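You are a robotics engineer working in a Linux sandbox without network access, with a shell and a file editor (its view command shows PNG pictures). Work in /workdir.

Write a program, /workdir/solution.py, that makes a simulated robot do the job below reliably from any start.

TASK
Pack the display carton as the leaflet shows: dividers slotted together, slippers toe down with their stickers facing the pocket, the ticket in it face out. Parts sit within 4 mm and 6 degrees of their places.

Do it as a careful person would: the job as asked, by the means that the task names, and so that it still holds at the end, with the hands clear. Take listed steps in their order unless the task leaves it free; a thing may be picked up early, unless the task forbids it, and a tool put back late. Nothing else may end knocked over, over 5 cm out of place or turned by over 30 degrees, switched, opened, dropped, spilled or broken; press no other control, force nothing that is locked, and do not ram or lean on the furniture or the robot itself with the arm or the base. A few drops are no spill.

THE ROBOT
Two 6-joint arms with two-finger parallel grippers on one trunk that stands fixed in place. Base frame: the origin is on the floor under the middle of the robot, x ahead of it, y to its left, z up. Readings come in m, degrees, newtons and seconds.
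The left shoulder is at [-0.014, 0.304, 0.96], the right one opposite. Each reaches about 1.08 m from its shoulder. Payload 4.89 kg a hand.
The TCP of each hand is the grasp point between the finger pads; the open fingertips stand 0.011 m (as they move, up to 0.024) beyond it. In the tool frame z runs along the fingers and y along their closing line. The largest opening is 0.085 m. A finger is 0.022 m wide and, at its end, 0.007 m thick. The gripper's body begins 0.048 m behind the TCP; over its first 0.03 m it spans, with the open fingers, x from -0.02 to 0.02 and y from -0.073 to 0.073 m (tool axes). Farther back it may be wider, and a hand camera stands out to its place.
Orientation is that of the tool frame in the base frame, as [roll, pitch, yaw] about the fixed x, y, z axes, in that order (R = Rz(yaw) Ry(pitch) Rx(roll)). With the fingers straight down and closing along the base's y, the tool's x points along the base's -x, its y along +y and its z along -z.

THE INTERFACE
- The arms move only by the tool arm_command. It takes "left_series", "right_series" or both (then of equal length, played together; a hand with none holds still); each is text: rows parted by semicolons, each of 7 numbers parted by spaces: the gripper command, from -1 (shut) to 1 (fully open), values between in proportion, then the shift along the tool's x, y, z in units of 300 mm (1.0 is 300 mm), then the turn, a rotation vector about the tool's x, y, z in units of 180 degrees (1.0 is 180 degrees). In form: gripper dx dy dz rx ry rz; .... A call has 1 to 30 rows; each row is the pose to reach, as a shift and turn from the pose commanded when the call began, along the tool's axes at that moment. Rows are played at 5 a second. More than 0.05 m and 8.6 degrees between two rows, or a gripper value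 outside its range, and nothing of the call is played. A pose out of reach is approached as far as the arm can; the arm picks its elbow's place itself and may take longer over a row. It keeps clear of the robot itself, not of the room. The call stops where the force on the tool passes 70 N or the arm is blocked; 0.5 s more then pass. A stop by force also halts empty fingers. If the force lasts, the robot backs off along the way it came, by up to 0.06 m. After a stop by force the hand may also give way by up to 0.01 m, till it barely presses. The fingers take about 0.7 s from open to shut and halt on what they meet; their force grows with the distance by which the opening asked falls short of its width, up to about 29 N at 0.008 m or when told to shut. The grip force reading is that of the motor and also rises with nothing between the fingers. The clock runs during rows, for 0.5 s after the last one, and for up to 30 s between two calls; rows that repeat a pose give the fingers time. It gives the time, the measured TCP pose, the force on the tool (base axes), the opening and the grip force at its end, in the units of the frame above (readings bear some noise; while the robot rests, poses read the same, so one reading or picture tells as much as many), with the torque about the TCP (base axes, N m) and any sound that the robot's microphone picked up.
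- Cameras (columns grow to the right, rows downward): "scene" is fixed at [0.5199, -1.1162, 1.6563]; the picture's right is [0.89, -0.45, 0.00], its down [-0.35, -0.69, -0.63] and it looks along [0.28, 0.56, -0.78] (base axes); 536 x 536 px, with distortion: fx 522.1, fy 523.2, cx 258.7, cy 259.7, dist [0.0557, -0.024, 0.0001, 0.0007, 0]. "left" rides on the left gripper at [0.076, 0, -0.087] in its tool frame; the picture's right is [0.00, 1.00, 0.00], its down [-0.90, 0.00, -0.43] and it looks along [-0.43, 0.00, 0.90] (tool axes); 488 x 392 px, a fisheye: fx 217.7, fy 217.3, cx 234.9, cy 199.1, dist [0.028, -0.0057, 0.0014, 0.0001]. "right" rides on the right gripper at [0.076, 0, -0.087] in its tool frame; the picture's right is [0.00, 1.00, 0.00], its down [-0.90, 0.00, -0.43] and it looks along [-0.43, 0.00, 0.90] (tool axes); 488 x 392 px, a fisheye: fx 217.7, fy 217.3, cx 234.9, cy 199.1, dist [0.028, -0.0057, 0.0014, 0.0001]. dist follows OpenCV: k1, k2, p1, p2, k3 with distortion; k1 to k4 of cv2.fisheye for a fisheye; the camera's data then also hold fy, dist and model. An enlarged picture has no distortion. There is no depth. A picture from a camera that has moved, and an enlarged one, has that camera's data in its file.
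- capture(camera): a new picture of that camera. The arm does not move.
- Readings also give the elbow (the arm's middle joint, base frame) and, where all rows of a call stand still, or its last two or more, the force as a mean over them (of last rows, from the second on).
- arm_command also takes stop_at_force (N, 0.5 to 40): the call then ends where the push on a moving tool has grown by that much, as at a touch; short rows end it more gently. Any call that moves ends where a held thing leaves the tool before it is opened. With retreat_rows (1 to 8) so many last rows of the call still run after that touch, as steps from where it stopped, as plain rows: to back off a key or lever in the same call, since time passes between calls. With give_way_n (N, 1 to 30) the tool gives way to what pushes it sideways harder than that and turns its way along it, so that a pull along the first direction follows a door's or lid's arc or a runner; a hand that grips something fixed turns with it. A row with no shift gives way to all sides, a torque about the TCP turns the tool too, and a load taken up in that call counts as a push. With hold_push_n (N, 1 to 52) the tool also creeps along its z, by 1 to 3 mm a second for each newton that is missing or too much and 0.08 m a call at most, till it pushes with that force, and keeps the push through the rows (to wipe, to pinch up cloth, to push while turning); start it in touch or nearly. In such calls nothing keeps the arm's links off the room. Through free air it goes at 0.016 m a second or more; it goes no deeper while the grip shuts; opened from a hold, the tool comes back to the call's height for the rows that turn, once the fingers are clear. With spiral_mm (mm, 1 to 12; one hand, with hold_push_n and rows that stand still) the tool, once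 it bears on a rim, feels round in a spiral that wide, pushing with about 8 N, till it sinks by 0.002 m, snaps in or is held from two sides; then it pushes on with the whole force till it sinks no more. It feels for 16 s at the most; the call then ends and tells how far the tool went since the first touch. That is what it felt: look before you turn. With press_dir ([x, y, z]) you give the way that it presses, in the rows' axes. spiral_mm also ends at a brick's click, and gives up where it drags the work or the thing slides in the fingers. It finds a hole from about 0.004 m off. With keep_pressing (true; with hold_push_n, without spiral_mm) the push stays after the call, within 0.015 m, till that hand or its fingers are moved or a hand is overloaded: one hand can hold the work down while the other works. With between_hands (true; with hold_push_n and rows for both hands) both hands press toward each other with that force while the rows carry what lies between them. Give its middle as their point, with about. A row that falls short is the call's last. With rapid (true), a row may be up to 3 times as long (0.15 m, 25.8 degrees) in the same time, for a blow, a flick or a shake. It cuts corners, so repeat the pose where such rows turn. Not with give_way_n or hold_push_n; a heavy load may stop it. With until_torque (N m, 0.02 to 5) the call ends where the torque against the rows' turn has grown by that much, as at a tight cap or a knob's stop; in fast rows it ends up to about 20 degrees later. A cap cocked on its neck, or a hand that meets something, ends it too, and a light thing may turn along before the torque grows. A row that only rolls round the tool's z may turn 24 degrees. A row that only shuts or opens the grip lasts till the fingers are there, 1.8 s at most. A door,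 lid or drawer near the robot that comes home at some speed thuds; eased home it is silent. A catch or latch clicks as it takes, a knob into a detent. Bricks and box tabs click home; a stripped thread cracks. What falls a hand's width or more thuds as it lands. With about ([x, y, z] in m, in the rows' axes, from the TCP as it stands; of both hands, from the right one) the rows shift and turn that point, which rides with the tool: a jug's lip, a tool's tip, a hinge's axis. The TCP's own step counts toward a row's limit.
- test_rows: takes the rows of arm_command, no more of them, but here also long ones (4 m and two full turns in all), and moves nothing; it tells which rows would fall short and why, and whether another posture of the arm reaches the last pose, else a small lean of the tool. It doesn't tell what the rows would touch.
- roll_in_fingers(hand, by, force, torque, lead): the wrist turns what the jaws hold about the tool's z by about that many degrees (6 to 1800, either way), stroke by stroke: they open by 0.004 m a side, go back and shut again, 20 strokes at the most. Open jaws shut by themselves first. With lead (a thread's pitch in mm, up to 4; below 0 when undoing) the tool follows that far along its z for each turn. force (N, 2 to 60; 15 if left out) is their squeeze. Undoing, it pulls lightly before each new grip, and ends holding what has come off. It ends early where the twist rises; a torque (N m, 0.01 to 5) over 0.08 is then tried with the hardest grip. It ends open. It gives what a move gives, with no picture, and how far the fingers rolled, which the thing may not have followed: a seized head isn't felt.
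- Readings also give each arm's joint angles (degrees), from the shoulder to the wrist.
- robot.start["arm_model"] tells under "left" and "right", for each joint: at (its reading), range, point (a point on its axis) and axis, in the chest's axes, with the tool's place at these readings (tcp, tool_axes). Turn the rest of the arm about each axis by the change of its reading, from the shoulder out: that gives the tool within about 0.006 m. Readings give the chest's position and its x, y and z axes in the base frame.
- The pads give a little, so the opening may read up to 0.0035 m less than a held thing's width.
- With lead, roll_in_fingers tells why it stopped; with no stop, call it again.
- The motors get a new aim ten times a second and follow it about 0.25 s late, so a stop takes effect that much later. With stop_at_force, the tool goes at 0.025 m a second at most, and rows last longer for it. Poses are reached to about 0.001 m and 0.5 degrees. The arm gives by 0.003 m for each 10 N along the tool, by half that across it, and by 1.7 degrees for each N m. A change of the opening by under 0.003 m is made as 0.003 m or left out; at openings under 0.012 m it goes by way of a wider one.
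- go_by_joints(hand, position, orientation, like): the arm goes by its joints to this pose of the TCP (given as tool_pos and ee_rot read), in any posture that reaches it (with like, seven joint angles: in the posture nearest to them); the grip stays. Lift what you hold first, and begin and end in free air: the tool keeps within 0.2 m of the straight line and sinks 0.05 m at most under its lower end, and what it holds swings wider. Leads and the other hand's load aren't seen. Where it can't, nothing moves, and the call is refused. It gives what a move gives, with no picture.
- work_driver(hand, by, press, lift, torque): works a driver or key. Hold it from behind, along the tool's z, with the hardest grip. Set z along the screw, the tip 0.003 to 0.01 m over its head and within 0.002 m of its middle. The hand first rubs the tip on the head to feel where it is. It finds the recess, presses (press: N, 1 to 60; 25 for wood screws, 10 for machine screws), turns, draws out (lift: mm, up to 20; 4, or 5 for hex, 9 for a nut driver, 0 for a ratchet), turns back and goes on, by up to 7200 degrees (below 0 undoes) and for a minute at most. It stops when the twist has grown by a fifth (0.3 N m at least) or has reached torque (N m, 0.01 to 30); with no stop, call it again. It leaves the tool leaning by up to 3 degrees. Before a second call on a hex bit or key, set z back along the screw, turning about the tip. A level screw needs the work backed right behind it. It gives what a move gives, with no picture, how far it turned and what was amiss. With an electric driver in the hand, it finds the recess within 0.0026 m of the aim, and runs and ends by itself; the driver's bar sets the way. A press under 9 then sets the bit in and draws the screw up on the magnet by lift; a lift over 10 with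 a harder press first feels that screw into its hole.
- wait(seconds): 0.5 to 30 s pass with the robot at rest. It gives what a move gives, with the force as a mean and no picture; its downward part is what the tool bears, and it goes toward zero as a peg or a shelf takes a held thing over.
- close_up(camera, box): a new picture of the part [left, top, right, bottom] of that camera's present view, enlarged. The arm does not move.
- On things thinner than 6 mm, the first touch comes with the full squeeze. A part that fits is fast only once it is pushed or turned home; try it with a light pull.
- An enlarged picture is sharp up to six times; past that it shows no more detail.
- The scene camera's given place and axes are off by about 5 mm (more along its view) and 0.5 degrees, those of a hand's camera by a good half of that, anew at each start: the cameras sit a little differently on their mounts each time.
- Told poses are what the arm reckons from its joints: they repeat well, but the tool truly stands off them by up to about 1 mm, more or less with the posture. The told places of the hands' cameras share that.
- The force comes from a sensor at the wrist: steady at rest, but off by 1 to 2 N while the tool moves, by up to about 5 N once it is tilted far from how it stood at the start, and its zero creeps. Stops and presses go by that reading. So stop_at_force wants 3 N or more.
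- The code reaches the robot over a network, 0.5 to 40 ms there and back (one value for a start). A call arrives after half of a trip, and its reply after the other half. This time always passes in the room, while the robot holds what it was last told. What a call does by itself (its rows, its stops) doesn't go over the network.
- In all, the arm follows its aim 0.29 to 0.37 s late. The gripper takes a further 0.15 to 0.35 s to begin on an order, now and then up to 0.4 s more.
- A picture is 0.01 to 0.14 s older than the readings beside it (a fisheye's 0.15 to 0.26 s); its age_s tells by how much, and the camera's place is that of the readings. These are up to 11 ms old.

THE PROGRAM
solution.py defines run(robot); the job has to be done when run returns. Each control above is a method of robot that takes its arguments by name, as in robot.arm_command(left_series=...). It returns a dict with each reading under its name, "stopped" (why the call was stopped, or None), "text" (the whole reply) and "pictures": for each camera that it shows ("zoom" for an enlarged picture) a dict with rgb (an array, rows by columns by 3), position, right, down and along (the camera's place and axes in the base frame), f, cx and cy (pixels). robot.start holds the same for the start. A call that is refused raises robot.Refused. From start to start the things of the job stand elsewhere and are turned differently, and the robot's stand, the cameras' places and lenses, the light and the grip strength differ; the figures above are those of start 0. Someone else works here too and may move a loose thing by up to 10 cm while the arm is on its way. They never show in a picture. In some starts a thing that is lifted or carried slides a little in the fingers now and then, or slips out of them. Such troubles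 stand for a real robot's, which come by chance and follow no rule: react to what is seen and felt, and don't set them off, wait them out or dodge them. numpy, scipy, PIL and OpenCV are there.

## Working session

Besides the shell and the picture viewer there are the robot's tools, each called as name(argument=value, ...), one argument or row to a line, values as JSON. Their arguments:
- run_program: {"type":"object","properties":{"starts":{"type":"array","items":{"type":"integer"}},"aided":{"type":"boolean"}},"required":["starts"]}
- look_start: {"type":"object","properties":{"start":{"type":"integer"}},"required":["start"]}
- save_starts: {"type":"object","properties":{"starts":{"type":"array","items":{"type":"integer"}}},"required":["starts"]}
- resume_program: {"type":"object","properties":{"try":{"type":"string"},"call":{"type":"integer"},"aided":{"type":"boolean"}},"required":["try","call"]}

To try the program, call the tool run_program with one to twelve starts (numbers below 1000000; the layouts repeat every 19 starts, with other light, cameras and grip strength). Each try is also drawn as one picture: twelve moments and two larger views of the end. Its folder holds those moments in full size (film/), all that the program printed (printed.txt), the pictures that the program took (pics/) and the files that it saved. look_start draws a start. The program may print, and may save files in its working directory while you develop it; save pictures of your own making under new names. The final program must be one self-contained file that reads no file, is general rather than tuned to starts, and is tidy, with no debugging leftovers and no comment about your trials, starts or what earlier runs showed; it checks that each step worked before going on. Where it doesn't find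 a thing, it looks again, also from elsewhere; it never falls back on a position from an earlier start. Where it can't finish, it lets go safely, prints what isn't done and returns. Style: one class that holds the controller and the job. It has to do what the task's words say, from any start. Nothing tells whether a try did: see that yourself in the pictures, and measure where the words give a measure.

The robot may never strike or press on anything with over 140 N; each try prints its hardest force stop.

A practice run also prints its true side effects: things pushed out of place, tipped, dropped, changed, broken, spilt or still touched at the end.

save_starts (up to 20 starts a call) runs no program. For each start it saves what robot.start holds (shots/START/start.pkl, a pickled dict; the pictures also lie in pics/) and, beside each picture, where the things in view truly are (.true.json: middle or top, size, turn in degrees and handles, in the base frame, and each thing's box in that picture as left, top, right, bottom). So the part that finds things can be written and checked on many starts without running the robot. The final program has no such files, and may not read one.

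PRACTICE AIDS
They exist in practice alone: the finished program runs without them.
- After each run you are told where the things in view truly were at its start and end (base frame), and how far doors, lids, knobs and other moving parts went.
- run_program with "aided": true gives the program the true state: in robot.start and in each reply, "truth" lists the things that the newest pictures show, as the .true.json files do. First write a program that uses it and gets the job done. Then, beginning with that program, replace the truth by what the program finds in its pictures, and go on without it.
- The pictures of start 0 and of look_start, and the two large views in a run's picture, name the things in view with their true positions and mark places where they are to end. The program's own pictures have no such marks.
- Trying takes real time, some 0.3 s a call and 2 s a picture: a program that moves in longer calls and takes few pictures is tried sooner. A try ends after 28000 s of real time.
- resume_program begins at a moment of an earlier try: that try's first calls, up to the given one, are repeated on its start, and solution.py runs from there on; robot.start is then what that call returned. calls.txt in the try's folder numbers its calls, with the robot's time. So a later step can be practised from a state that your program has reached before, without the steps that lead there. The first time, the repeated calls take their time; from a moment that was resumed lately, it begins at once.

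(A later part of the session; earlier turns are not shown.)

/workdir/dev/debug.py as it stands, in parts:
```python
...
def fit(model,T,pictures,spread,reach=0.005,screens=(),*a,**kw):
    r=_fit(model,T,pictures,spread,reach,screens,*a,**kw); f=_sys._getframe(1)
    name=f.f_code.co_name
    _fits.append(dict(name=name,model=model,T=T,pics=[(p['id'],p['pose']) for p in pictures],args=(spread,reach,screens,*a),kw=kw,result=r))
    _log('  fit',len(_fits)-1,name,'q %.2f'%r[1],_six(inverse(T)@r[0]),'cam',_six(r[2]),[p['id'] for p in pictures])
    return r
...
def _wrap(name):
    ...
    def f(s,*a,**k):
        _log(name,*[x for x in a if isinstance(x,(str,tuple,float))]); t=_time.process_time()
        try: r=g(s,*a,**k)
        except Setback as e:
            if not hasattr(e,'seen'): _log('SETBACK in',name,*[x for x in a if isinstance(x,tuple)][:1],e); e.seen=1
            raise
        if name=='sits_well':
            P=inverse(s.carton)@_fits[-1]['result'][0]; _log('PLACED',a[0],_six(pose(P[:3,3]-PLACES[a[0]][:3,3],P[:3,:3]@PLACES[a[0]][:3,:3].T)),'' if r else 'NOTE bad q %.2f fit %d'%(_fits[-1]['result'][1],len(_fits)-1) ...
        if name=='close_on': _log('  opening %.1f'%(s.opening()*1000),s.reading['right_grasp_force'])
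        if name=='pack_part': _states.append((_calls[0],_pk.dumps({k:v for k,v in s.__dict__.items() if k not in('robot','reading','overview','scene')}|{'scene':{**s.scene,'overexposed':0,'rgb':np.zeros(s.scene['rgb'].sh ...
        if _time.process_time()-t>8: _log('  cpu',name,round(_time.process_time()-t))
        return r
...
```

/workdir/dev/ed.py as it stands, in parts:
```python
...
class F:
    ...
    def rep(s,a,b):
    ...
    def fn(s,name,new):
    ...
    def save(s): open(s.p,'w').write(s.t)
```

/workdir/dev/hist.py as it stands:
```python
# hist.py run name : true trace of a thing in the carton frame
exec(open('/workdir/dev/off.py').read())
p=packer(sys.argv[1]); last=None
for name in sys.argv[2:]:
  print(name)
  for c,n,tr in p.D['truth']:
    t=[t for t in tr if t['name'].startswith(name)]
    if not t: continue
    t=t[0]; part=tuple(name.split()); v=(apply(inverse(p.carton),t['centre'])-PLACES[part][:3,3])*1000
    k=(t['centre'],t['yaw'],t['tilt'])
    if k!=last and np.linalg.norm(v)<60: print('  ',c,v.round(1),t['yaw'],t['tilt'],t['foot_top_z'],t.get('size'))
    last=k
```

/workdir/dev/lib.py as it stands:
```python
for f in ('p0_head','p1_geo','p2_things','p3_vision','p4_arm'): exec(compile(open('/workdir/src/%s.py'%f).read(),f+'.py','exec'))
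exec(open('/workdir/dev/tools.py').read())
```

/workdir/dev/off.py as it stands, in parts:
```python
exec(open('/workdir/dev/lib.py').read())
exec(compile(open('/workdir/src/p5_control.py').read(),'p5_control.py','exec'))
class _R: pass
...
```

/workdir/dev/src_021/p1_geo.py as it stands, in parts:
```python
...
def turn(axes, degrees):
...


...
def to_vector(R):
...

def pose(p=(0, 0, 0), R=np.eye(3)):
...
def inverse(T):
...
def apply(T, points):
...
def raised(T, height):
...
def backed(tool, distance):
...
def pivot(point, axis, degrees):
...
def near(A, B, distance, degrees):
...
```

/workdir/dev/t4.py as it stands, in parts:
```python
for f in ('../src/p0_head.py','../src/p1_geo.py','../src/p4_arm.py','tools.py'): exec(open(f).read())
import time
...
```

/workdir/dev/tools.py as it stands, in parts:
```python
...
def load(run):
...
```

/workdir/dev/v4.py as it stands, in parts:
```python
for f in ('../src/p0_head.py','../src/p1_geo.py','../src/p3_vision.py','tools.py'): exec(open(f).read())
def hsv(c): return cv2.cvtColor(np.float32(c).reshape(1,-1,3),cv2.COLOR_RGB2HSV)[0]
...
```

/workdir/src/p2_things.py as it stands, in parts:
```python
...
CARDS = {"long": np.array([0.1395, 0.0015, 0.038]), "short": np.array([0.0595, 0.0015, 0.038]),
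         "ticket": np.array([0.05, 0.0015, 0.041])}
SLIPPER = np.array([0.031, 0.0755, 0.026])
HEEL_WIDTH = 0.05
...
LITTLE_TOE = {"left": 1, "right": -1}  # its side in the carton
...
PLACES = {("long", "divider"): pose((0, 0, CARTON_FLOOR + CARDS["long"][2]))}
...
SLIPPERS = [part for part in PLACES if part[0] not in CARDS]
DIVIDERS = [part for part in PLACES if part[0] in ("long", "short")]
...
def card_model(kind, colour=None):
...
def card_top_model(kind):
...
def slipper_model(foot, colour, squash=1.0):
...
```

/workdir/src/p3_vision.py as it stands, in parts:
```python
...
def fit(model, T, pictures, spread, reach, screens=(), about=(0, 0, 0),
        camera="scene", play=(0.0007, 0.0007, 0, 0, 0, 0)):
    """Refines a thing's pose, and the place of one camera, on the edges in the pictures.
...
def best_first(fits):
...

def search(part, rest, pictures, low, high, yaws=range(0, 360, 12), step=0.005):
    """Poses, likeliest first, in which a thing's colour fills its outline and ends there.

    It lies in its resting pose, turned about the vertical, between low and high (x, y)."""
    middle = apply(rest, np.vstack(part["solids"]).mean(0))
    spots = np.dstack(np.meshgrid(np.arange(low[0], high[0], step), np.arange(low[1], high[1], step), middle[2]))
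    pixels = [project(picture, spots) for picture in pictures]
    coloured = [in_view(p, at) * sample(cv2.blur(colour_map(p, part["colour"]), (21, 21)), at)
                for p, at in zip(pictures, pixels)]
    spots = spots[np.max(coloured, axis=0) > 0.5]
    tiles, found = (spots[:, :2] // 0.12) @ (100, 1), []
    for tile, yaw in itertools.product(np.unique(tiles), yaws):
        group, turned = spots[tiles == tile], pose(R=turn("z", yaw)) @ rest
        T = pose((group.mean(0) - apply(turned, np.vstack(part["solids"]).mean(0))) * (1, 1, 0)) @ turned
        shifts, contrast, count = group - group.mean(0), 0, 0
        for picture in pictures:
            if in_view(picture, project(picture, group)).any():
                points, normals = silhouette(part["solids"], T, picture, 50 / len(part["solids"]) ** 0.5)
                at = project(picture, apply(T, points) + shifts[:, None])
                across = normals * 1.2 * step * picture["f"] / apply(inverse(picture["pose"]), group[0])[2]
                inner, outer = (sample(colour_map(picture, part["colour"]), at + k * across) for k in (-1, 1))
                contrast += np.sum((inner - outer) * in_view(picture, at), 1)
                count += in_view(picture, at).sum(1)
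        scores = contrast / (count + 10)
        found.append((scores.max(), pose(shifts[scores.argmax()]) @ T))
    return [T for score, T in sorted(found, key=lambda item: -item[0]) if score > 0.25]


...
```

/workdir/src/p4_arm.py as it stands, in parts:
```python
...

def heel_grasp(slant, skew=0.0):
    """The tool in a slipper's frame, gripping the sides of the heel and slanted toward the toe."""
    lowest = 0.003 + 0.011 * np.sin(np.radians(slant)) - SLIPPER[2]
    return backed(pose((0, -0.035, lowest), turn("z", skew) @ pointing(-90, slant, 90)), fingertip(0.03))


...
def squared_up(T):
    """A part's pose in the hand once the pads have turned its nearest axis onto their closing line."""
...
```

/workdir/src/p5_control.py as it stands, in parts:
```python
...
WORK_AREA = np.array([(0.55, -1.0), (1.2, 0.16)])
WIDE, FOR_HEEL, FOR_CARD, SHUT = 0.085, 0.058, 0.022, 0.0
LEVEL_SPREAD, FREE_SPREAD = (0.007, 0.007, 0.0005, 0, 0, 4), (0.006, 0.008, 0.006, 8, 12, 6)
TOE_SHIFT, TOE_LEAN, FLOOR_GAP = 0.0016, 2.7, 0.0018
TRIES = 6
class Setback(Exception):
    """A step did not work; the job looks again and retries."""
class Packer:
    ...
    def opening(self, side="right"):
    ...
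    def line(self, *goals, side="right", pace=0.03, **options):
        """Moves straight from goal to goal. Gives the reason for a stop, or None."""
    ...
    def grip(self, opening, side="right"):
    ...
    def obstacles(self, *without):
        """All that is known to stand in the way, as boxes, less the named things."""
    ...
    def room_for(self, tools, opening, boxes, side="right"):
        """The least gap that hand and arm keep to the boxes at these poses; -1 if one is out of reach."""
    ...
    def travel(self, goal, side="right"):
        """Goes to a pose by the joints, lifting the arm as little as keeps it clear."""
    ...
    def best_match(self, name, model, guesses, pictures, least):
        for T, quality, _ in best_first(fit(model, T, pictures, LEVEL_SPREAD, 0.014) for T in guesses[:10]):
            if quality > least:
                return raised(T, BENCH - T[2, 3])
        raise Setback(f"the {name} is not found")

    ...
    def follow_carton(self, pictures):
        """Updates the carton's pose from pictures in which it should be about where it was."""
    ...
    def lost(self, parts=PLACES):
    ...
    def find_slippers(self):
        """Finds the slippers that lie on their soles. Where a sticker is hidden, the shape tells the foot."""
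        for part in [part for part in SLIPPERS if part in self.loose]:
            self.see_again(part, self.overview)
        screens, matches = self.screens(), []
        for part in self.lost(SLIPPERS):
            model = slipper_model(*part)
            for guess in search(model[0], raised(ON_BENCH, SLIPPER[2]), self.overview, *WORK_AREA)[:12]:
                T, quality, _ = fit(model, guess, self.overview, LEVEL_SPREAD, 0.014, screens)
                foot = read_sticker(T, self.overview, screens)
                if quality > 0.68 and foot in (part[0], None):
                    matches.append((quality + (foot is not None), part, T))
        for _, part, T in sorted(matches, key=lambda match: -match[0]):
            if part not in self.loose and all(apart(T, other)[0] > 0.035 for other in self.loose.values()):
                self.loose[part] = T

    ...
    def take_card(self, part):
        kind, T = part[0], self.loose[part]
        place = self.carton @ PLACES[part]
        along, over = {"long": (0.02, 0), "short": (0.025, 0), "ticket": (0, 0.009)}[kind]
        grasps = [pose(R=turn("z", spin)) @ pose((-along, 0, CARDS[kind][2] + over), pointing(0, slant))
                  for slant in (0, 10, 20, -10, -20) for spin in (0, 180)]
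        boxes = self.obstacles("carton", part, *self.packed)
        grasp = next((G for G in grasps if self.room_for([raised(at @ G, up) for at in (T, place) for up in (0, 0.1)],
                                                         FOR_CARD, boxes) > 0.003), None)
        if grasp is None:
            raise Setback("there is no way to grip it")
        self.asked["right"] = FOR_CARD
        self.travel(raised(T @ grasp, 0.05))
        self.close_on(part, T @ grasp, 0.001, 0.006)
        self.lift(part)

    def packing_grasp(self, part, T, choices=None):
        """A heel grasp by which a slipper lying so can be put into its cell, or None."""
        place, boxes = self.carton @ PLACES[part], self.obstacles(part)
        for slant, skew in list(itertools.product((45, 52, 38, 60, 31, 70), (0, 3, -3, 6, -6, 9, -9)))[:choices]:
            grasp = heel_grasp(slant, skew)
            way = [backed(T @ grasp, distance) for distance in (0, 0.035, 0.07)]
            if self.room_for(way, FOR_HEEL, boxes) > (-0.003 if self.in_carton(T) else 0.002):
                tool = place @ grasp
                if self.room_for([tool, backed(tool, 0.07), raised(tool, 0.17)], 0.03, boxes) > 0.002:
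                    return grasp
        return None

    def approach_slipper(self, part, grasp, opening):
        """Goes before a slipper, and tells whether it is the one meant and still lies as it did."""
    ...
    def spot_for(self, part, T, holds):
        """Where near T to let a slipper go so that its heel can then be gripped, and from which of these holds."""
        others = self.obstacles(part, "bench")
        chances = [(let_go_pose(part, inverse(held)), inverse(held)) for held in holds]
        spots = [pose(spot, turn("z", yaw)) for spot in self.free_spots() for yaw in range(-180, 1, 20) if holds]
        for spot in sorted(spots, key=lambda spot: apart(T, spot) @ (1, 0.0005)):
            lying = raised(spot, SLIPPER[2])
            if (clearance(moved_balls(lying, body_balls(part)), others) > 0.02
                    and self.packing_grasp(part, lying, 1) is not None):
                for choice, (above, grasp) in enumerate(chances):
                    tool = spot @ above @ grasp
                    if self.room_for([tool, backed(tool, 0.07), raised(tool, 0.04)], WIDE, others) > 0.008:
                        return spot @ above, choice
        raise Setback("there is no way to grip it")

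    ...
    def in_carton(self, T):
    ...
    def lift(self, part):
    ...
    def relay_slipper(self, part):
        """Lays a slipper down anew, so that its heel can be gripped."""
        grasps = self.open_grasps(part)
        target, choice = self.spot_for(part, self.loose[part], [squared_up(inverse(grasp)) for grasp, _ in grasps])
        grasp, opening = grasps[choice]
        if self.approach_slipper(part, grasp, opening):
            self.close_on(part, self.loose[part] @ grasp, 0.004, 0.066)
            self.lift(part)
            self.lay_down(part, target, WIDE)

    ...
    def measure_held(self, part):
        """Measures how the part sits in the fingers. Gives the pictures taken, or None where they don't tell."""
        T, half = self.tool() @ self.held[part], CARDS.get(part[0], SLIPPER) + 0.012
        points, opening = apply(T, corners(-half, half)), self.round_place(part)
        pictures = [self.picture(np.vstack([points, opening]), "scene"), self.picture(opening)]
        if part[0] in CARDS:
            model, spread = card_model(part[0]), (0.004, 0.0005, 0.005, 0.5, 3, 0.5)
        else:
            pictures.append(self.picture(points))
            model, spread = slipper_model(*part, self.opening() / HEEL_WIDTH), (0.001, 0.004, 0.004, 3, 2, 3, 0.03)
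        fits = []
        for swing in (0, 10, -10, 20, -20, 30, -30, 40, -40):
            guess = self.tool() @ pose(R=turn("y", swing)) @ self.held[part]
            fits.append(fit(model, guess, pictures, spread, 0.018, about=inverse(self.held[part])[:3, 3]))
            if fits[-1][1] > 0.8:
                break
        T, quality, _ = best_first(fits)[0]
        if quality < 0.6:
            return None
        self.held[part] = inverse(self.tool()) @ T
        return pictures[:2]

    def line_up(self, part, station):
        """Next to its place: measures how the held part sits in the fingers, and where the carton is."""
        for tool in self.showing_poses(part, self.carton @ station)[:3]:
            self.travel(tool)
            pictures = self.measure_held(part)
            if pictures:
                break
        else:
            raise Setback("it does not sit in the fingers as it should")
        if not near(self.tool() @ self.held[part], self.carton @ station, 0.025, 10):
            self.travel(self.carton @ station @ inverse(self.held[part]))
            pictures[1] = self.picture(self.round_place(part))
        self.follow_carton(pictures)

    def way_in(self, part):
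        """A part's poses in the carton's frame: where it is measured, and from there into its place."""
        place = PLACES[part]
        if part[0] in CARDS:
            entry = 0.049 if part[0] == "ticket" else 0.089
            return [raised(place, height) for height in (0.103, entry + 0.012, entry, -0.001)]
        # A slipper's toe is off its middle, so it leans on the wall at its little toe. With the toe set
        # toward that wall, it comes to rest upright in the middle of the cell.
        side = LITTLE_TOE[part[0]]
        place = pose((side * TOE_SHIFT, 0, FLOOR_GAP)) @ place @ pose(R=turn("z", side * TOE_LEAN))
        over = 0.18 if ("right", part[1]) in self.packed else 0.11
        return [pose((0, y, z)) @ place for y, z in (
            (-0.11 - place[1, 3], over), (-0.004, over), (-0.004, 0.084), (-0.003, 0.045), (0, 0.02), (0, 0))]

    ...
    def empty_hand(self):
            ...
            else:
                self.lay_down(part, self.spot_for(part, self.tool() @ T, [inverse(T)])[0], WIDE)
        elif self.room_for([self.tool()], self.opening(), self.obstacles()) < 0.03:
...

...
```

run_program(
  starts=[8],
  aided=true,
)

```text
start 8: the program ran to its end; ended at 779 s after 370 calls; force stops 0; side effects: display pink left is still touched; picture: runs/024_start8/film.png
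truly, at the start (base frame, m): display carton middle [0.935, -0.472, 0.782], turned -93.0 degrees; long divider middle [0.788, -0.47, 0.786], turned -90.0 degrees; size ticket middle [0.698, -0.547, 0.789], turned -90.0 degrees; short divider middle [0.743, -0.393, 0.786], turned -90.0 degrees; short divider middle [0.743, -0.547, 0.786], turned -90.0 degrees; short divider middle [0.698, -0.393, 0.786], turned -90.0 degrees; left yellow toddler slipper middle [0.988, -0.096, 0.766], turned 179.0 degrees; right yellow toddler slipper middle [0.709, -0.728, 0.766], turned 7.0 degrees; left pink toddler slipper middle [0.772, -0.872, 0.766], turned -79.0 degrees; right pink toddler slipper middle [0.941, -0.238, 0.766], turned -101.0 degrees; left blue toddler slipper middle [0.945, -0.73, 0.766], turned -109.0 degrees; right blue toddler slipper middle [0.745, -0.244, 0.766], turned -102.0 degrees; left green toddler slipper middle [0.751, -0.084, 0.766], turned -6.0 degrees; right green toddler slipper middle [0.807, -0.713, 0.766], turned -3.0 degrees; hinge pin middle [0.729, 0.11, 0.757], turned -90.0 degrees; cartridge fuse middle [0.725, 0.184, 0.759], turned -90.0 degrees
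truly, at the end (base frame, m): display carton middle [0.938, -0.473, 0.782], turned -93.0 degrees; long divider middle [0.941, -0.473, 0.782], turned -93.0 degrees; size ticket middle [0.698, -0.547, 0.789], turned -90.0 degrees; short divider middle [0.941, -0.472, 0.782], turned -3.0 degrees; short divider middle [0.945, -0.403, 0.782], turned -3.0 degrees; short divider middle [0.938, -0.542, 0.782], turned -4.0 degrees; left yellow toddler slipper middle [0.975, -0.37, 0.82], turned 86.0 degrees; right yellow toddler slipper middle [0.917, -0.365, 0.819], turned 87.0 degrees; left pink toddler slipper middle [0.834, -0.434, 0.944], turned 87.0 degrees; right pink toddler slipper middle [0.914, -0.431, 0.819], turned 87.0 degrees; left blue toddler slipper middle [0.967, -0.514, 0.819], turned 86.0 degrees; right blue toddler slipper middle [0.911, -0.503, 0.819], turned 86.0 degrees; left green toddler slipper middle [0.964, -0.581, 0.819], turned 87.0 degrees; right green toddler slipper middle [0.907, -0.574, 0.82], turned 85.0 degrees; leaflet middle [1.175, -0.477, 0.873], turned -88.0 degrees
left pink: it has shifted too far in the fingers
left blue: there is no way to grip it
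left blue: there is no way to grip it
left pink: there is no way to grip it
left pink: there is no way to grip it
left blue: there is no way to grip it
left blue: there is no way to grip it
left pink: there is no way to grip it
left pink: there is no way to grip it
right pink: there is no way to grip it
right pink: there is no way to grip it
right pink: there is no way to grip it
right pink: there is no way to grip it
right pink: there is no way to grip it
ticket card: there is no way to grip it
ticket card: there is no way to grip it
ticket card: there is no way to grip it
ticket card: there is no way to grip it
ticket card: there is no way to grip it
ticket card: there is no way to grip it
there is no way to grip it
there is no way to grip it
there is no way to grip it
The right hand could not be drawn back.
Not packed: left blue, left pink, right pink, ticket card
```

```bash
cd /workdir && python3 dev/sum.py 023 | head -30
```

```text
(no output)
```

```bash
cd /workdir && python3 dev/sum.py 024 | grep -v "no way to grip" | head -30; grep -n "pack_part ('left', 'blue" -A75 runs/024_start8/out.txt | grep -v "find_slip\|see_again" | head -62 | sed 's/  */ /g' | cut -c1-130
```

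```text
== 024_start8 779 c370 SETBACK in spot_for ('left', 'p
   493 c263 MOVED left blue [0.966, -0.51, 0.82] 87.0 -> [0.967, -0.503, 0.82] 87.0 90 [0.741, 0.899] tool [0.9, -0.58, 0.88]
   502 c272 PLACED (left, blue) [-1.8 -1.9 1.5 2.5 -3.8 1.1] NOTE bad q 0.38 fit 232
   576 c311 PLACED (left, blue) [ 3.9 -0.8 -0.4 0.2 2.5 -0.5] NOTE bad q 0.95 fit 288
   578 c315 PLACED (left, pink) [ 6. 2.9 1.1 -3.4 6.8 -0.3] NOTE bad q 0.55 fit 291
   578 c315 PLACED (right, pink) [-4.8 -0.7 -0.5 -0.2 -4.2 0.7] NOTE bad q 0.86 fit 294
   595 c326 SETBACK in put_in (left, pink) it has shifted too far in the fingers
   placed Ld 0.2/0 Sd 0.5/0 Sd 0.3/0 Sd 0.4/0 Lg 3.1/0 Lb 4.0/3 Lp 6.8/8 Ly 1.2/3 Ry 3.5/2 Rp 4.9/4 Rb 2.0/0 Rg 0.6/3
   true Lg 3.4 Lb 5.5 Lp 186.2 Ly 1.7 Ry 2.9 Rp 5.4 Rb 2.3 Rg 1.0
calibrate median 0.84 0.73@8:21 0.95@8:42
measure_held median 0.92 0.83@8:285 0.84@8:162 0.90@8:140 0.91@8:167 0.91@8:173
follow_carton median 0.93 0.69@8:239 0.85@8:182 0.85@8:218 0.88@8:223 0.89@8:287
sits_well median 0.94 0.38@8:232 0.55@8:291 0.78@8:237 0.80@8:219 0.81@8:238
see_again median 0.98 0.73@8:297 0.93@8:196 0.95@8:284 0.97@8:166 0.97@8:195
first placements 8 mean [ 1.5 -0.5  0.   0.  -1.5  0.2] sd [0.8 0.3 0.3 0.1 1.4 1.1] x [0.6 0.6 0.9 1.3 1.9 2.5 3.2]
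231: 178 c98 pack_part ('left', 'blue')
232- 178 c98 take_slipper ('left', 'blue')
233- 178 c98 approach_slipper ('left', 'blue') 0.058
235- 184 c100 close_on ('left', 'blue') 0.018 0.048
236- 190 c102 opening 31.7 20.2
237- 190 c102 lift ('left', 'blue')
238- 192 c103 put_in ('left', 'blue')
239- 192 c103 line_up ('left', 'blue')
240- 201 c105 measure_held ('left', 'blue')
241- 201 c108 fit 162 measure_held q 0.84 [ 3.7 -0.6 -0.1 -0.1 -1.2 -4.2] cam [-0.1 0.1 0. 0. 0. 0. ] [37, 38, 39]
242- 201 c108 fit 163 follow_carton q 0.93 [ 0.3 -0.1 0.2 0. 0. 0. ] cam [ 0.4 -0.3 0. 0. 0. 0. ] [37, 38]
243- 208 c110 release 0.058
244- 216 c118 fit 164 follow_carton q 0.91 [ 0.1 -0.8 0.1 0. 0. 0. ] cam [-0.4 -0.1 0. 0. 0. 0. ] [40, 41]
245- 216 c118 sits_well ('left', 'blue')
246- 216 c118 fit 165 sits_well q 0.97 [ 0.9 -0.2 0. 0. -0.6 3.4] cam [-0.3 -0.1 0. 0. 0. 0. ] [40, 41]
247- 216 c118 PLACED ('left', 'blue') [ 0.6 -0. 0.2 -0. -3.4 0.6] 
248- 216 c118 pack_part ('left', 'pink')
249- 216 c118 take_slipper ('left', 'pink')
250- 216 c118 approach_slipper ('left', 'pink') 0.058
252- 222 c120 close_on ('left', 'pink') 0.018 0.048
253- 228 c122 opening 30.8 21.1
254- 228 c122 lift ('left', 'pink')
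255- 229 c123 put_in ('left', 'pink')
256- 229 c123 line_up ('left', 'pink')
257- 238 c125 measure_held ('left', 'pink')
258- 238 c128 fit 167 measure_held q 0.91 [-1.1 0.4 -0.9 0.3 -0.2 0.8] cam [-0.8 0.4 0. 0. 0. 0. ] [43, 44, 45]
259- 238 c128 fit 168 follow_carton q 0.94 [ 0.1 -0.3 0.2 0. 0. 0. ] cam [-0.7 -0.1 0. 0. 0. 0. ] [43, 44]
260- 245 c130 release 0.058
261- 253 c138 fit 169 follow_carton q 0.91 [-0.2 -0. 0.2 0. 0. -0. ] cam [-0.8 -0.3 0. 0. 0. 0. ] [46, 47]
262- 253 c138 sits_well ('left', 'pink')
263- 253 c138 fit 170 sits_well q 0.98 [ 0. 0.2 0.5 0.1 -0. 2.2] cam [-0.4 0.2 0. 0. 0. 0. ] [46, 47]
264- 253 c138 PLACED ('left', 'pink') [ 1.5 -0.5 -0.2 -0.1 -2.2 0. ] 
265- 253 c138 pack_part ('left', 'yellow')
266- 253 c138 take_slipper ('left', 'yellow')
267- 253 c138 relay_slipper ('left', 'yellow')
268- 253 c138 open_grasps ('left', 'yellow')
269- 253 c138 spot_for ('left', 'yellow')
270- 253 c138 approach_slipper ('left', 'yellow') 0.085
272- 260 c140 close_on ('left', 'yellow') 0.004 0.066
273- 266 c142 opening 38.1 17.6
274- 266 c142 lift ('left', 'yellow')
275- 268 c143 lay_down ('left', 'yellow') 0.085
276- 281 c146 release 0.085
277- 290 c152 approach_slipper ('left', 'yellow') 0.058
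279- 300 c155 close_on ('left', 'yellow') 0.018 0.048
280- 306 c157 opening 31.2 21.1
281- 306 c157 lift ('left', 'yellow')
282- 307 c158 put_in ('left', 'yellow')
283- 307 c158 line_up ('left', 'yellow')
284- 315 c160 measure_held ('left', 'yellow')
285- 315 c163 fit 173 measure_held q 0.91 [-1.1 -0.9 -1.2 0. -2.2 0.3] cam [-0.6 0.3 0. 0. 0. 0. ] [50, 51, 52]
286- 315 c163 fit 174 follow_carton q 0.96 [ 0.3 -0.2 0.2 0. 0. -0.1] cam [-0.6 0. 0. 0. 0. 0. ] [50, 51]
287- 322 c165 release 0.058
288- 332 c173 fit 175 follow_carton q 0.96 [-0.4 -0.3 0.2 0. 0. 0.1] cam [-1.1 -0.1 0. 0. 0. 0. ] [53, 54]
289- 332 c173 sits_well ('left', 'yellow')
290- 332 c173 fit 176 sits_well q 0.98 [0.4 0.2 0.3 0.1 1.2 2.3] cam [-0.5 0.5 0. 0. 0. 0. ] [53, 54]
291- 332 c173 PLACED ('left', 'yellow') [ 1.1 -0.3 -0.2 -0.1 -2.3 -1.2] 
292- 332 c173 inspect
293- 335 c177 fit 177 follow_carton q 0.94 [0.3 1.6 0.1 0. 0. 0. ] cam [ 0.4 -0.3 0. 0. 0. 0. ] [55, 56, 57]
294- 335 c177 sits_well ('left', 'green')
295- 335 c177 fit 178 sits_well q 0.99 [-0.4 0. 0.6 0. -0.3 0.4] cam [ 0.4 -0.1 0. 0. 0. 0. ] [55, 56, 57]
296- 335 c177 PLACED ('left', 'green') [ 1.9 -0.6 -0. -0. -0.4 0.3] 
```

```bash
cd /workdir && sed -n '297,$p' runs/024_start8/out.txt | grep "PLACED\|pack_part\|measure_held q\|relay\|touch\|inspect\|MOVED" | head -48 | sed "s/  */ /g;s/'//g;s/cam.*\] \[/[/" | cut -c1-100; python3 dev/hist.py 024_start8 "left blue" "right pink" "left pink" | cut -c1-40
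```

```text
 335 c177 PLACED (left, blue) [ 0.9 -0.5 0.6 -0.1 -3.5 0.3] 
 335 c177 PLACED (left, pink) [ 1.6 -0.9 0.3 0. -1.7 0.1] 
 335 c177 PLACED (left, yellow) [ 0.5 -0.4 0.1 -0.2 -2.1 -1.2] 
 352 c187 pack_part (right, yellow)
 371 c196 fit 211 measure_held q 0.93 [-1.2 0.3 -0.9 0.1 -0.4 -0.5] [64, 65, 66]
 387 c206 PLACED (right, yellow) [-2.2 -0.9 -0.4 0.3 -0.1 0.4] 
 387 c206 pack_part (right, pink)
 409 c216 fit 216 measure_held q 0.95 [-2. -0.1 -1.3 0.3 -0.2 0.7] [70, 71, 72]
 424 c226 PLACED (right, pink) [-3.2 -0.6 0.1 -0. -0.9 0.3] 
 424 c226 pack_part (right, blue)
 446 c236 fit 221 measure_held q 0.91 [-1.2 -0.5 -0.5 -0.1 -0.2 -0.3] [76, 77, 78]
 462 c246 PLACED (right, blue) [-0.6 -0.8 0.3 -0. 1.9 0.3] 
 462 c246 pack_part (right, green)
 482 c256 fit 226 measure_held q 0.91 [-5.9 0.4 0.6 0.5 -2. 3.8] [82, 83, 84]
 493 c263 MOVED left blue toddler slipper [0.966, -0.51, 0.82] 87.0 -> [0.967, -0.503, 0.82] 87.0 90
 500 c268 PLACED (right, green) [-1. -0.6 0.4 0. 2.7 -2.6] 
 500 c268 inspect
 502 c272 PLACED (left, green) [ 2.7 -0.6 -0.1 -0. -0.2 0.5] 
 502 c272 PLACED (left, blue) [-1.8 -1.9 1.5 2.5 -3.8 1.1] NOTE bad q 0.38 fit 232
 502 c272 PLACED (left, pink) [ 1.5 -0.9 0.2 0.1 -1.5 0.1] 
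 502 c272 PLACED (left, yellow) [ 0.5 -0.5 0.1 0.2 -1.4 -0.7] 
 502 c272 PLACED (right, yellow) [-2.2 -1.4 -0.4 -0. -0.7 0.3] 
 502 c272 PLACED (right, pink) [-2.6 -0.7 -0.1 0. -0.9 0.3] 
 502 c272 PLACED (right, blue) [-0.6 -0.6 0.1 -0.1 1.4 0.2] 
 502 c272 PLACED (right, green) [-0.8 -0.2 0.1 -0.1 2.5 -2.6] 
 519 c282 pack_part (left, blue)
 558 c299 fit 285 measure_held q 0.83 [-3.6 -2.4 -0.4 -0.1 -0.6 3. ] [101, 102, 103]
 576 c311 PLACED (left, blue) [ 3.9 -0.8 -0.4 0.2 2.5 -0.5] NOTE bad q 0.95 fit 288
 576 c311 cpu pack_part 12
 576 c311 inspect
 578 c315 PLACED (left, green) [ 3.1 -0.5 -0.2 -0.1 0.2 0.4] 
 578 c315 PLACED (left, pink) [ 6. 2.9 1.1 -3.4 6.8 -0.3] NOTE bad q 0.55 fit 291
 578 c315 PLACED (left, yellow) [-1.1 -0.4 0.2 -0. -3.2 -0.2] 
 578 c315 PLACED (right, yellow) [-3.2 -1.3 -0.5 -0.2 -2. 0.2] 
 578 c315 PLACED (right, pink) [-4.8 -0.7 -0.5 -0.2 -4.2 0.7] NOTE bad q 0.86 fit 294
 578 c315 PLACED (right, blue) [-2. -0.3 0. -0.2 -0.4 0.1] 
 578 c315 PLACED (right, green) [ 0.5 -0.3 0.1 -0.1 3.1 -0.9] 
 578 c315 pack_part (left, pink)
 593 c324 fit 298 measure_held q 0.96 [ 9.4 -2.1 5.4 12.8 -2.6 -10.1] [111, 112, 113]
left blue
   110 [ 0.7 -0.9  1.4] 87.0 90 [0.744, 
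   111 [ 0.8 -1.9  0.4] 87.0 90 [0.743, 
   115 [-0.2 -2.   0.4] 87.0 90 [0.743, 
   263 [-7.3 -1.4  0.4] 87.0 90 [0.741, 
   293 [-8.3 -1.4  0.4] 87.0 90 [0.741, 
   294 [-6.4  0.7 -0.6] 87.0 89 [0.74, 0
   303 [-0.3  0.   3.4] 87.0 90 [0.746, 
   304 [-1.3 -0.   0.4] 86.0 90 [0.743, 
   306 [-1.3 -1.   0.4] 86.0 90 [0.744, 
   308 [ 1.7 -0.8 -0.6] 86.0 90 [0.743, 
   309 [ 2.7 -0.8 -0.6] 86.0 90 [0.742, 
   318 [ 3.7 -0.7 -0.6] 86.0 90 [0.742, 
right pink
   218 [-0.9 -2.2  1.4] 86.0 90 [0.744, 
   219 [-0.8 -3.2  0.4] 86.0 90 [0.743, 
   222 [-0.8 -3.2  0.4] 87.0 90 [0.743, 
   223 [-3.9 -2.4 -0.6] 87.0 90 [0.743, 
   293 [-4.9 -2.4 -0.6] 87.0 90 [0.742, 
   294 [-6.  -0.5 -0.6] 86.0 90 [0.741, 
   295 [-6.  -0.5 -0.6] 87.0 90 [0.741, 
   308 [-7.  -0.6 -0.6] 87.0 90 [0.741, 
left pink
   130 [ 0.7 -2.   2.4] 87.0 90 [0.745, 
   131 [-0.3 -3.1  0.4] 86.0 90 [0.743, 
   135 [ 0.7 -3.   0.4] 87.0 90 [0.743, 
   136 [-0.3 -3.1  0.4] 87.0 90 [0.743, 
   168 [ 0.7 -3.   0.4] 87.0 90 [0.743, 
   263 [-0.3 -3.1  0.4] 87.0 90 [0.743, 
   293 [ 0.7 -3.   1.4] 86.0 72 [0.739, 
   294 [ 3.6 -0.8  0.4] 85.0 73 [0.737, 
   319 [ 1.6 -1.   0.4] 87.0 73 [0.736, 
```

```bash
cd /workdir && cat > dev/cal.py <<'E'
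exec(open('/workdir/dev/off.py').read())
np.set_printoptions(precision=1)
for run in sorted(sum([glob.glob('/workdir/runs/%s*/log.pkl'%a) for a in sys.argv[1:]],[])):
    D=load(run); c=[f for f in D['fits'] if f['name']=='calibrate'][0]['result']; o=[];card=[];cam=[]
    for f in D['fits']:
        if f['name']=='measure_held' and f['result'][1]>0.8:
            H=inverse(D['pics'][f['pics'][0][0]]['tool'])@f['result'][0]; G=inverse(H)
            if len(f['pics'])==3: o.append((apply(H,(0,G[1,3],-0.016))[1]*1000,np.degrees(H[1,1])))
            else: card.append(apply(H,G[:3,3]*(1,0,1))[1]*1000)
        if f['name']=='follow_carton' and len(f['pics'])==2: cam.append(f['result'][2][:2,3]*1000)
    if o: print(run.split('/')[-2],'q%.2f'%c[1],c[2][:3,3]*1000,np.degrees(to_vector(c[2][:3,:3])).round(2).tolist(),'slip y,yaw',np.median(o,0),np.std(o,0),'cards',np.median(card).round(1),'scene',np.median(cam,0))
E
python3 dev/cal.py 017 020 021 024
```

```text
017_start0 q0.81 [-2.7 -1.5 -1.3] [-0.08, 0.12, -0.04] slip y,yaw [-1.1 -0.2] [0.4 2.5] cards -0.4 scene [-0.1 -0.2]
020_start1 q0.72 [ 1.5  1.8 -3.3] [0.18, -0.13, 0.31] slip y,yaw [-0.4 -0.1] [0.6 2.6] cards 0.1 scene [-0.6 -0.4]
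021_start3 q0.76 [-2.3  0.2 -4.2] [0.1, 0.13, 0.23] slip y,yaw [ 0.1 -0.2] [0.8 1.5] cards -0.1 scene [-0.  -0.3]
021_start4 q0.81 [-1.9 -1.3  6.2] [-0.05, 0.12, -0.11] slip y,yaw [-0.2 -0.3] [0.5 1.6] cards 0.2 scene [ 0.  -0.3]
021_start6 q0.71 [ 0.8  2.4 -1.5] [-0.12, 0.31, 0.09] slip y,yaw [ 0.6 -0.3] [0.5 0.8] cards 0.4 scene [-0.1 -0.3]
021_start7 q0.72 [-0.2 -0.2 -4.1] [0.16, -0.05, -0.04] slip y,yaw [-0.7  0.1] [0.4 0.5] cards -0.7 scene [-0.1 -0.3]
021_start9 q0.81 [-1.1  0.4 -3. ] [-0.06, -0.03, -0.05] slip y,yaw [-0.   0.1] [0.4 0.9] cards 0.5 scene [-0.1 -0.3]
024_start8 q0.73 [-0.2  0.1 -1.2] [0.09, -0.06, 0.33] slip y,yaw [-0.9 -0.1] [0.8 3.6] cards -0.7 scene [-0.1 -0.1]
```

```bash
cd /workdir && cat > dev/e.py <<'E'
from ed import F
f=F('src/p3_vision.py')
f.rep('''    return [T for score, T in sorted(found, key=lambda item: -item[0]) if score > 0.25]
''','''    kept = []
    for score, T in sorted(found, key=lambda item: -item[0]):
        rivals = [other for other in kept if near(T, other, 0.05, 181)]
        if score > 0.25 and len(rivals) < 4 and not any(near(T, other, 0.012, 13) for other in rivals):
            kept.append(T)
    return kept[:14]
''').save()
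f=F('src/p5_control.py')
f.rep('*WORK_AREA)[:12]:','*WORK_AREA):').rep('for T in guesses[:10])','for T in guesses)')
f.rep('TOE_SHIFT, TOE_LEAN, FLOOR_GAP = 0.0016, 2.7, 0.0018','TOE_SHIFT, TOE_LEAN, FLOOR_GAP = 0.002, {"left": 1.7, "right": 2.6}, 0.0018')
f.rep('side * TOE_LEAN)','side * TOE_LEAN[part[0]])')
f.fn('packing_grasp','''
    def packing_grasp(self, part, T, slants=(45, 52, 38, 60, 31, 70)):
        """A heel grasp by which a slipper lying so can be put into its cell, or None."""
        place, boxes = self.carton @ PLACES[part], self.obstacles(part)
        for grasp in map(heel_grasp, slants):
            tool = place @ grasp
            if (self.room_for([backed(T @ grasp, distance) for distance in (0, 0.035, 0.07)], FOR_HEEL, boxes) > 0.002
                    and self.room_for([tool, backed(tool, 0.07), raised(tool, 0.17)], 0.03, boxes) > 0.002):
                return grasp
        return None
''').save()
F('src/p4_arm.py').rep('def heel_grasp(slant, skew=0.0)','def heel_grasp(slant)').rep('turn("z", skew) @ ','').save()
E
(cd dev; python3 e.py) && python3 dev/plan.py; python3 dev/t.py
```

```text
left pink [ 753.4 -781.8  766.2] 5.6 0.99 left [0] 14 [0.97 0.39 0.38]
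left pink [ 771.5 -874.1  766.1] -79.3 1.0 left [1] 14 [0.79 0.37 0.36]
right yellow [ 708.9 -729.7  766.2] 6.7 0.97 right [6] 11 [0.43 0.51 0.85]
right green [ 807.1 -715.   765.9] -4.1 0.96 right [0] 14 [0.36 0.48 0.81]Traceback (most recent call last):
  File "/workdir/dev/plan.py", line 27, in <module>
    try: tg,G=p.spot_for(part,T,[squared_up(inverse(g)) for g,_ in gs]); G=gs[G][0]; out.append('r(%s%d,%.0f,%.0f,%dmm)'%('xyz'[np.abs(G[:3,1]).argmax()],G[1,3]*1000,np.degrees(np.arccos(np.abs(G[:3,1]).max()-1e-9)),np.degrees(np.arccos(-G[2,2]*.99999)),apart(T,tg)[0]*1000))
              ~~~~~~~~~~^^^^^^^^^^^^^^^^^^^^^^^^^^^^^^^^^^^^^^^^^^^^^^^
  File "p5_control.py", line 367, in spot_for
  File "p5_control.py", line 330, in packing_grasp
TypeError: 'int' object is not iterable
```

```bash
cd /workdir && cat > dev/e.py <<'E'
from ed import F
f=F('src/p5_control.py')
f.rep('self.packing_grasp(part, lying, 1)','self.packing_grasp(part, lying, (45,))')
f.fn('packing_grasp','''
    def packing_grasp(self, part, T=None, slants=(45, 52, 38, 60, 31, 70)):
        """A heel grasp by which a slipper, if need be one lying at T, can be put into its cell; or None."""
        place, boxes = self.carton @ PLACES[part], self.obstacles(part)
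        for grasp in map(heel_grasp, slants):
            if T is None or self.room_for([backed(T @ grasp, by) for by in (0, 0.035, 0.07)], FOR_HEEL, boxes) > 0.002:
                tool = place @ grasp
                if self.room_for([tool, backed(tool, 0.07), raised(tool, 0.17)], 0.03, boxes) > 0.002:
                    return grasp
        return None
''')
f.fn('take_slipper','''
    def draw_out(self, part, cell):
        """Takes a slipper out of a cell. The fingers come down over its heel, so as to pass between its neighbours."""
        T, grasp = self.loose[part], self.packing_grasp(part)
        if grasp is None:
            raise Setback("its heel cannot be gripped")
        crosswise = cell @ pose(R=turn("z", 90))
        upright = crosswise @ squared_up(inverse(crosswise) @ T)
        upright = upright @ pose((-apply(inverse(cell), upright[:3, 3])[0], 0, 0))
        aside = upright @ pose((0.7 * apply(inverse(upright) @ T, (0, -0.063, 0))[0], 0, 0))
        self.asked["right"] = HEEL_WIDTH + 0.002
        self.travel(raised(aside @ grasp, 0.075))
        if self.line(raised(aside @ grasp, 0.038), raised(upright @ grasp, 0.032), pace=0.005):
            raise Setback("the fingers met something on their way in")
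        self.close_on(part, upright, grasp, 0.018, 0.048)

    def take_slipper(self, part):
        for cell in (self.carton @ PLACES[other] for other in SLIPPERS):
            if near(self.loose[part], cell, 0.025, 28):
                return self.draw_out(part, cell)
        for _ in range(5):
            grasp = self.packing_grasp(part, self.loose[part])
            if grasp is None:
                self.relay_slipper(part)
            elif self.approach_slipper(part, grasp, FOR_HEEL):
                return self.close_on(part, self.loose[part], grasp, 0.018, 0.048)
        raise Setback("its heel cannot be gripped")
''')
f.fn('close_on','''
    def close_on(self, part, T, grasp, least, most):
        """Moves in on a part at T, shuts the fingers, checks that they hold something of its width and lifts it."""
        if self.line(T @ grasp, stop_at_force=8) and not near(self.tool(), T @ grasp, 0.004, 3):
            raise Setback("the fingers met something on their way in")
        self.grip(SHUT)
        del self.loose[part]
        if not least < self.opening() < most:
            raise Setback("the fingers did not get hold of it")
        self.held[part] = squared_up(inverse(grasp))
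        if self.line(raised(self.tool(), 0.105 if part[0] in CARDS or self.in_carton(T) else 0.04), pace=0.02):
            raise Setback("it did not come up")
''')
f.fn('lift','')
f.rep('''        self.close_on(part, T @ grasp, 0.001, 0.006)
        self.lift(part)
''','''        self.close_on(part, T, grasp, 0.001, 0.006)
''')
f.rep('''            self.close_on(part, self.loose[part] @ grasp, 0.004, 0.066)
            self.lift(part)
''','''            self.close_on(part, self.loose[part], grasp, 0.004, 0.066)
''')
f.fn('sits_well','''
    def sits_well(self, part, pictures, degrees=5.5):
        """Measures a packed part. One that is not in its place counts as loose again, or as lost."""
        place, guesses, about = self.carton @ PLACES[part], [np.eye(4)], (0, 0, 0)
        if part in DIVIDERS:
            model, spread = card_top_model(part[0]), (0.001, 0.001, 0.003, 0, 1, 0.5)
        elif part in SLIPPERS:
            model, spread, about = slipper_model(*part), (0.001, 0.001, 0.001, 2, 2, 3), (0, 0.036, 0)
            side = LITTLE_TOE[part[0]]
            guesses = [pivot((0, 0.003, -SLIPPER[2]), (1, 0, 0), slump) @ pivot(about, (0, 0, side), tip)
                       @ pose((-0.002 * side, 0, 0)) for slump in (0, 9, 18) for tip in (0, 8)]
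        else:
            model, spread = card_model("ticket"), (0.002, 0.002, 0.003, 3, 1, 1)
        screens = self.screens(part)
        seen, quality, _ = first_good(fit(model, place @ T, pictures, spread, 0.012, screens, about) for T in guesses)
        del self.packed[part]
        if quality > 0.5 and near(seen, place, 0.0037, degrees):
            self.packed[part] = inverse(self.carton) @ seen
        elif quality > 0.5:
            self.loose[part] = seen
        return part in self.packed
''')
f.rep('''        fits = []
        for swing in (0, 10, -10, 20, -20, 30, -30, 40, -40):
            guess = self.tool() @ pose(R=turn("y", swing)) @ self.held[part]
            fits.append(fit(model, guess, pictures, spread, 0.018, about=inverse(self.held[part])[:3, 3]))
            if fits[-1][1] > 0.8:
                break
        T, quality, _ = best_first(fits)[0]
''','''        guesses = [self.tool() @ pose(R=turn("y", swing)) @ self.held[part] for swing in sorted(range(-40, 41, 10), key=abs)]
        about = inverse(self.held[part])[:3, 3]
        T, quality, _ = first_good(fit(model, guess, pictures, spread, 0.018, about=about) for guess in guesses)
''')
f.rep("(0.001, 0.004, 0.004, 3, 2, 3, 0.03)","(0.0015, 0.006, 0.004, 3, 2, 3, 0.03)")
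f.rep('''        self.follow_carton(pictures)
        self.sits_well(part, pictures)
''','''        self.follow_carton(pictures)
        # The back row must start well upright, as the front row presses on the same dividers later.
        self.sits_well(part, pictures, 3.5 if part[0] == "left" else 5.5)
''')
f.rep("self.tool() @ T, [inverse(T)])[0]","self.tool() @ T, [T])[0]")
f.save()
F('src/p3_vision.py').rep('''def search(part''','''def first_good(fits):
    """The first fit that leaves no doubt, or else the best one."""
    doubtful = []
    for result in fits:
        if result[1] > 0.8:
            return result
        doubtful.append(result)
    return best_first(doubtful)[0]


def search(part''').save()
F('dev/debug.py').rep("            P=inverse(s.carton)@_fits[-1]['result'][0];","            k=max(range(n0,len(_fits)),key=lambda k:_fits[k]['result'][1]); P=inverse(s.carton)@_fits[k]['result'][0];").rep("%(_fits[-1]['result'][1],len(_fits)-1))","%(_fits[k]['result'][1],k))").rep("t=_time.process_time()\n","t=_time.process_time(); n0=len(_fits)\n").rep("    name=f.f_code.co_name\n","    while f.f_code.co_name in('<genexpr>','first_good','best_first'): f=f.f_back\n    name=f.f_code.co_name\n").save()
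E
(cd dev; python3 e.py) && python3 dev/plan.py | cut -c1-120; ./build.sh dev/debug.py
```

```text
0 31 45 45 r(y24,12,24,66mm) 45 r(x22,0,0,18mm) r(x22,0,0,26mm) 45 2s
1 r(x22,0,0,23mm) 45 31 r(y23,1,36,85mm) 45 31 31 r(y24,9,36,73mm) 2s
2 45 45 45 r(x20,1,24,25mm) 45 r(y23,1,12,14mm) r(x22,0,0,9mm) 45 2s
3 45 38 r(x22,0,0,3mm) 45 45 r(x22,0,0,12mm) 45 r(y27,21,36,111mm) 2s
4 r(x22,0,0,6mm) 38 45 45 45 45 r(x22,0,0,19mm) r(y24,1,12,22mm) 2s
5 45 38 45 r(y24,9,12,58mm) 45 r(x22,0,0,17mm) 45 r(y24,13,36,65mm) 2s
6 45 38 45 r(y24,0,24,46mm) 45 r(x22,0,0,10mm) 45 45 1s
7 r(x22,0,0,12mm) 45 r(x22,0,0,9mm) r(y24,4,12,53mm) 45 45 45 r(x-51,39,36,132mm) 2s
8 45 38 45 r(y24,0,24,58mm) 45 45 45 31 1s
9 r(x22,0,0,39mm) r(y23,0,12,11mm) 45 45 45 r(x22,0,0,41mm) 45 45 2s
10 r(x22,0,0,10mm) 45 45 r(y23,3,24,55mm) 45 r(y23,9,12,12mm) 45 r(y23,0,24,76mm) 3s
11 r(x22,0,0,5mm) r(x21,1,12,19mm) 45 r(y23,3,24,35mm) 45 r(x20,9,12,28mm) 45 r(x21,5,12,10mm) 3s
12 45 45 r(y24,0,0,48mm) r(y23,1,12,14mm) 45 r(y24,0,0,47mm) 31 r(x20,10,12,85mm) 3s
13 r(x22,0,0,43mm) 38 45 r(y29,23,36,138mm) 45 45 r(x22,0,0,9mm) 45 2s
14 45 45 r(x22,0,0,18mm) 45 45 r(y24,0,0,13mm) 45 r(x21,1,12,12mm) 2s
15 45 r(x22,0,0,23mm) r(x22,0,0,25mm) 45 45 45 r(x22,0,0,9mm) 45 2s
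16 45 45 45 45 45 r(x22,0,0,12mm) 45 45 1s
17 r(x22,0,0,35mm) 45 45 r(y24,18,24,75mm) 45 45 45 45 1s
18 45 r(x21,1,12,29mm) 38 r(y23,0,12,32mm) 45 45 45 45 1s
1432 solution.py
```

run_program(
  starts=[7],
  aided=true,
)

```text
start 7: the program ran to its end; ended at 689 s after 357 calls; force stops 0; side effects: none; picture: runs/025_start7/film.png
truly, at the start (base frame, m): display carton middle [0.905, -0.43, 0.782], turned -95.0 degrees; long divider middle [0.738, -0.42, 0.786], turned -90.0 degrees; size ticket middle [0.648, -0.497, 0.789], turned -90.0 degrees; short divider middle [0.693, -0.343, 0.786], turned -90.0 degrees; short divider middle [0.693, -0.497, 0.786], turned -90.0 degrees; short divider middle [0.648, -0.343, 0.786], turned -90.0 degrees; left yellow toddler slipper middle [0.966, -0.099, 0.766], turned 94.0 degrees; right yellow toddler slipper middle [0.71, -0.636, 0.766], turned -90.0 degrees; left pink toddler slipper middle [0.741, -0.779, 0.766], turned 56.0 degrees; right pink toddler slipper middle [0.91, -0.223, 0.766], turned -99.0 degrees; left blue toddler slipper middle [0.883, -0.642, 0.766], turned -85.0 degrees; right blue toddler slipper middle [0.716, -0.154, 0.766], turned -116.0 degrees; left green toddler slipper middle [0.728, 0.009, 0.766], turned 163.0 degrees; right green toddler slipper middle [1.062, -0.788, 0.766], turned -159.0 degrees; hinge pin middle [0.68, 0.16, 0.757], turned -90.0 degrees; cartridge fuse middle [0.675, 0.234, 0.759], turned -90.0 degrees
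truly, at the end (base frame, m): display carton middle [0.906, -0.429, 0.782], turned -95.0 degrees; long divider middle [0.91, -0.429, 0.782], turned -95.0 degrees; size ticket middle [0.844, -0.422, 0.801], turned -96.0 degrees; short divider middle [0.909, -0.429, 0.782], turned -6.0 degrees; short divider middle [0.916, -0.361, 0.782], turned -6.0 degrees; short divider middle [0.904, -0.498, 0.782], turned -6.0 degrees; left yellow toddler slipper middle [0.947, -0.331, 0.819], turned 81.0 degrees; right yellow toddler slipper middle [0.889, -0.322, 0.82], turned 83.0 degrees; left pink toddler slipper middle [0.94, -0.401, 0.819], turned 83.0 degrees; right pink toddler slipper middle [0.883, -0.39, 0.82], turned 82.0 degrees; left blue toddler slipper middle [0.934, -0.469, 0.819], turned 83.0 degrees; right blue toddler slipper middle [0.877, -0.459, 0.82], turned 82.0 degrees; left green toddler slipper middle [0.927, -0.536, 0.82], turned 82.0 degrees; right green toddler slipper middle [0.87, -0.527, 0.82], turned 81.0 degrees; insulating bar middle [0.74, 0.49, 0.765], turned -90.0 degrees
right yellow: it is not where it was
right green: it did not come up
The carton is packed.
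```

```bash
cd /workdir && python3 dev/sum.py $(ls runs | tail -1 | cut -c1-3) | head -30
```

```text
== 025_start7 685 c356 empty_hand
   381 c200 MOVED right yellow [0.71, -0.636, 0.766] -90.0 -> [0.737, -0.724, 0.766] -93.0 0 [0.74, 0.792] tool [0.61, -0.63, 0.82]
   388 c201 SETBACK in approach_slipper (right, yellow) it is not where it was
   538 c277 MOVED right green [1.062, -0.788, 0.766] -159.0 -> [1.082, -0.791, 0.769] -145.0 3 [0.74, 0.799] tool [1.04, -0.74, 0.77]
   540 c278 MOVED right green [1.082, -0.791, 0.769] -145.0 -> [1.086, -0.795, 0.766] -139.0 1 [0.739, 0.792] tool [1.04, -0.74, 0.8]
   540 c278 STOP row 4 (right hand): the held thing left the tool; the comma [-1.4, -0.5, 1.9] 0.0
   541 c278 SETBACK in close_on (right, green) it did not come up
   594 c301 MOVED right green [1.086, -0.795, 0.766] -139.0 -> [1.097, -0.794, 0.766] -132.0 3 [0.738, 0.794] tool [1.04, -0.76, 0.76]
   placed Ld 0.4/0 Sd 0.4/0 Sd 0.5/0 Sd 0.4/0 Lg 1.9/1 Lb 2.9/1 Lp 3.5/2 Ly 2.6/2 Ry 1.6/1 Rp 2.1/1 Rb 0.9/2 Rg 1.7/1 Tc 1.3/0
   true Lg 1.7 Lb 2.9 Lp 3.8 Ly 2.6 Ry 2.6 Rp 2.5 Rb 1.9 Rg 2.5
calibrate median 0.84 0.73@7:29 0.95@7:48
measure_held median 0.87 0.19@7:319 0.27@7:317 0.32@7:315 0.32@7:316 0.35@7:318
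follow_carton median 0.94 0.83@7:207 0.84@7:253 0.89@7:171 0.90@7:240 0.91@7:182
sits_well median 0.96 0.83@7:331 0.83@7:344 0.85@7:246 0.86@7:328 0.86@7:329
see_again median 0.98 0.00@7:206 0.84@7:308 0.94@7:309 0.95@7:222 0.96@7:252
first placements 8 mean [ 1.6 -0.6  0.1  0.  -1.2 -0.5] sd [0.3 0.2 0.3 0.3 0.5 1.4] x [1.1 1.2 1.4 1.7 1.7 1.9 2.2]
```

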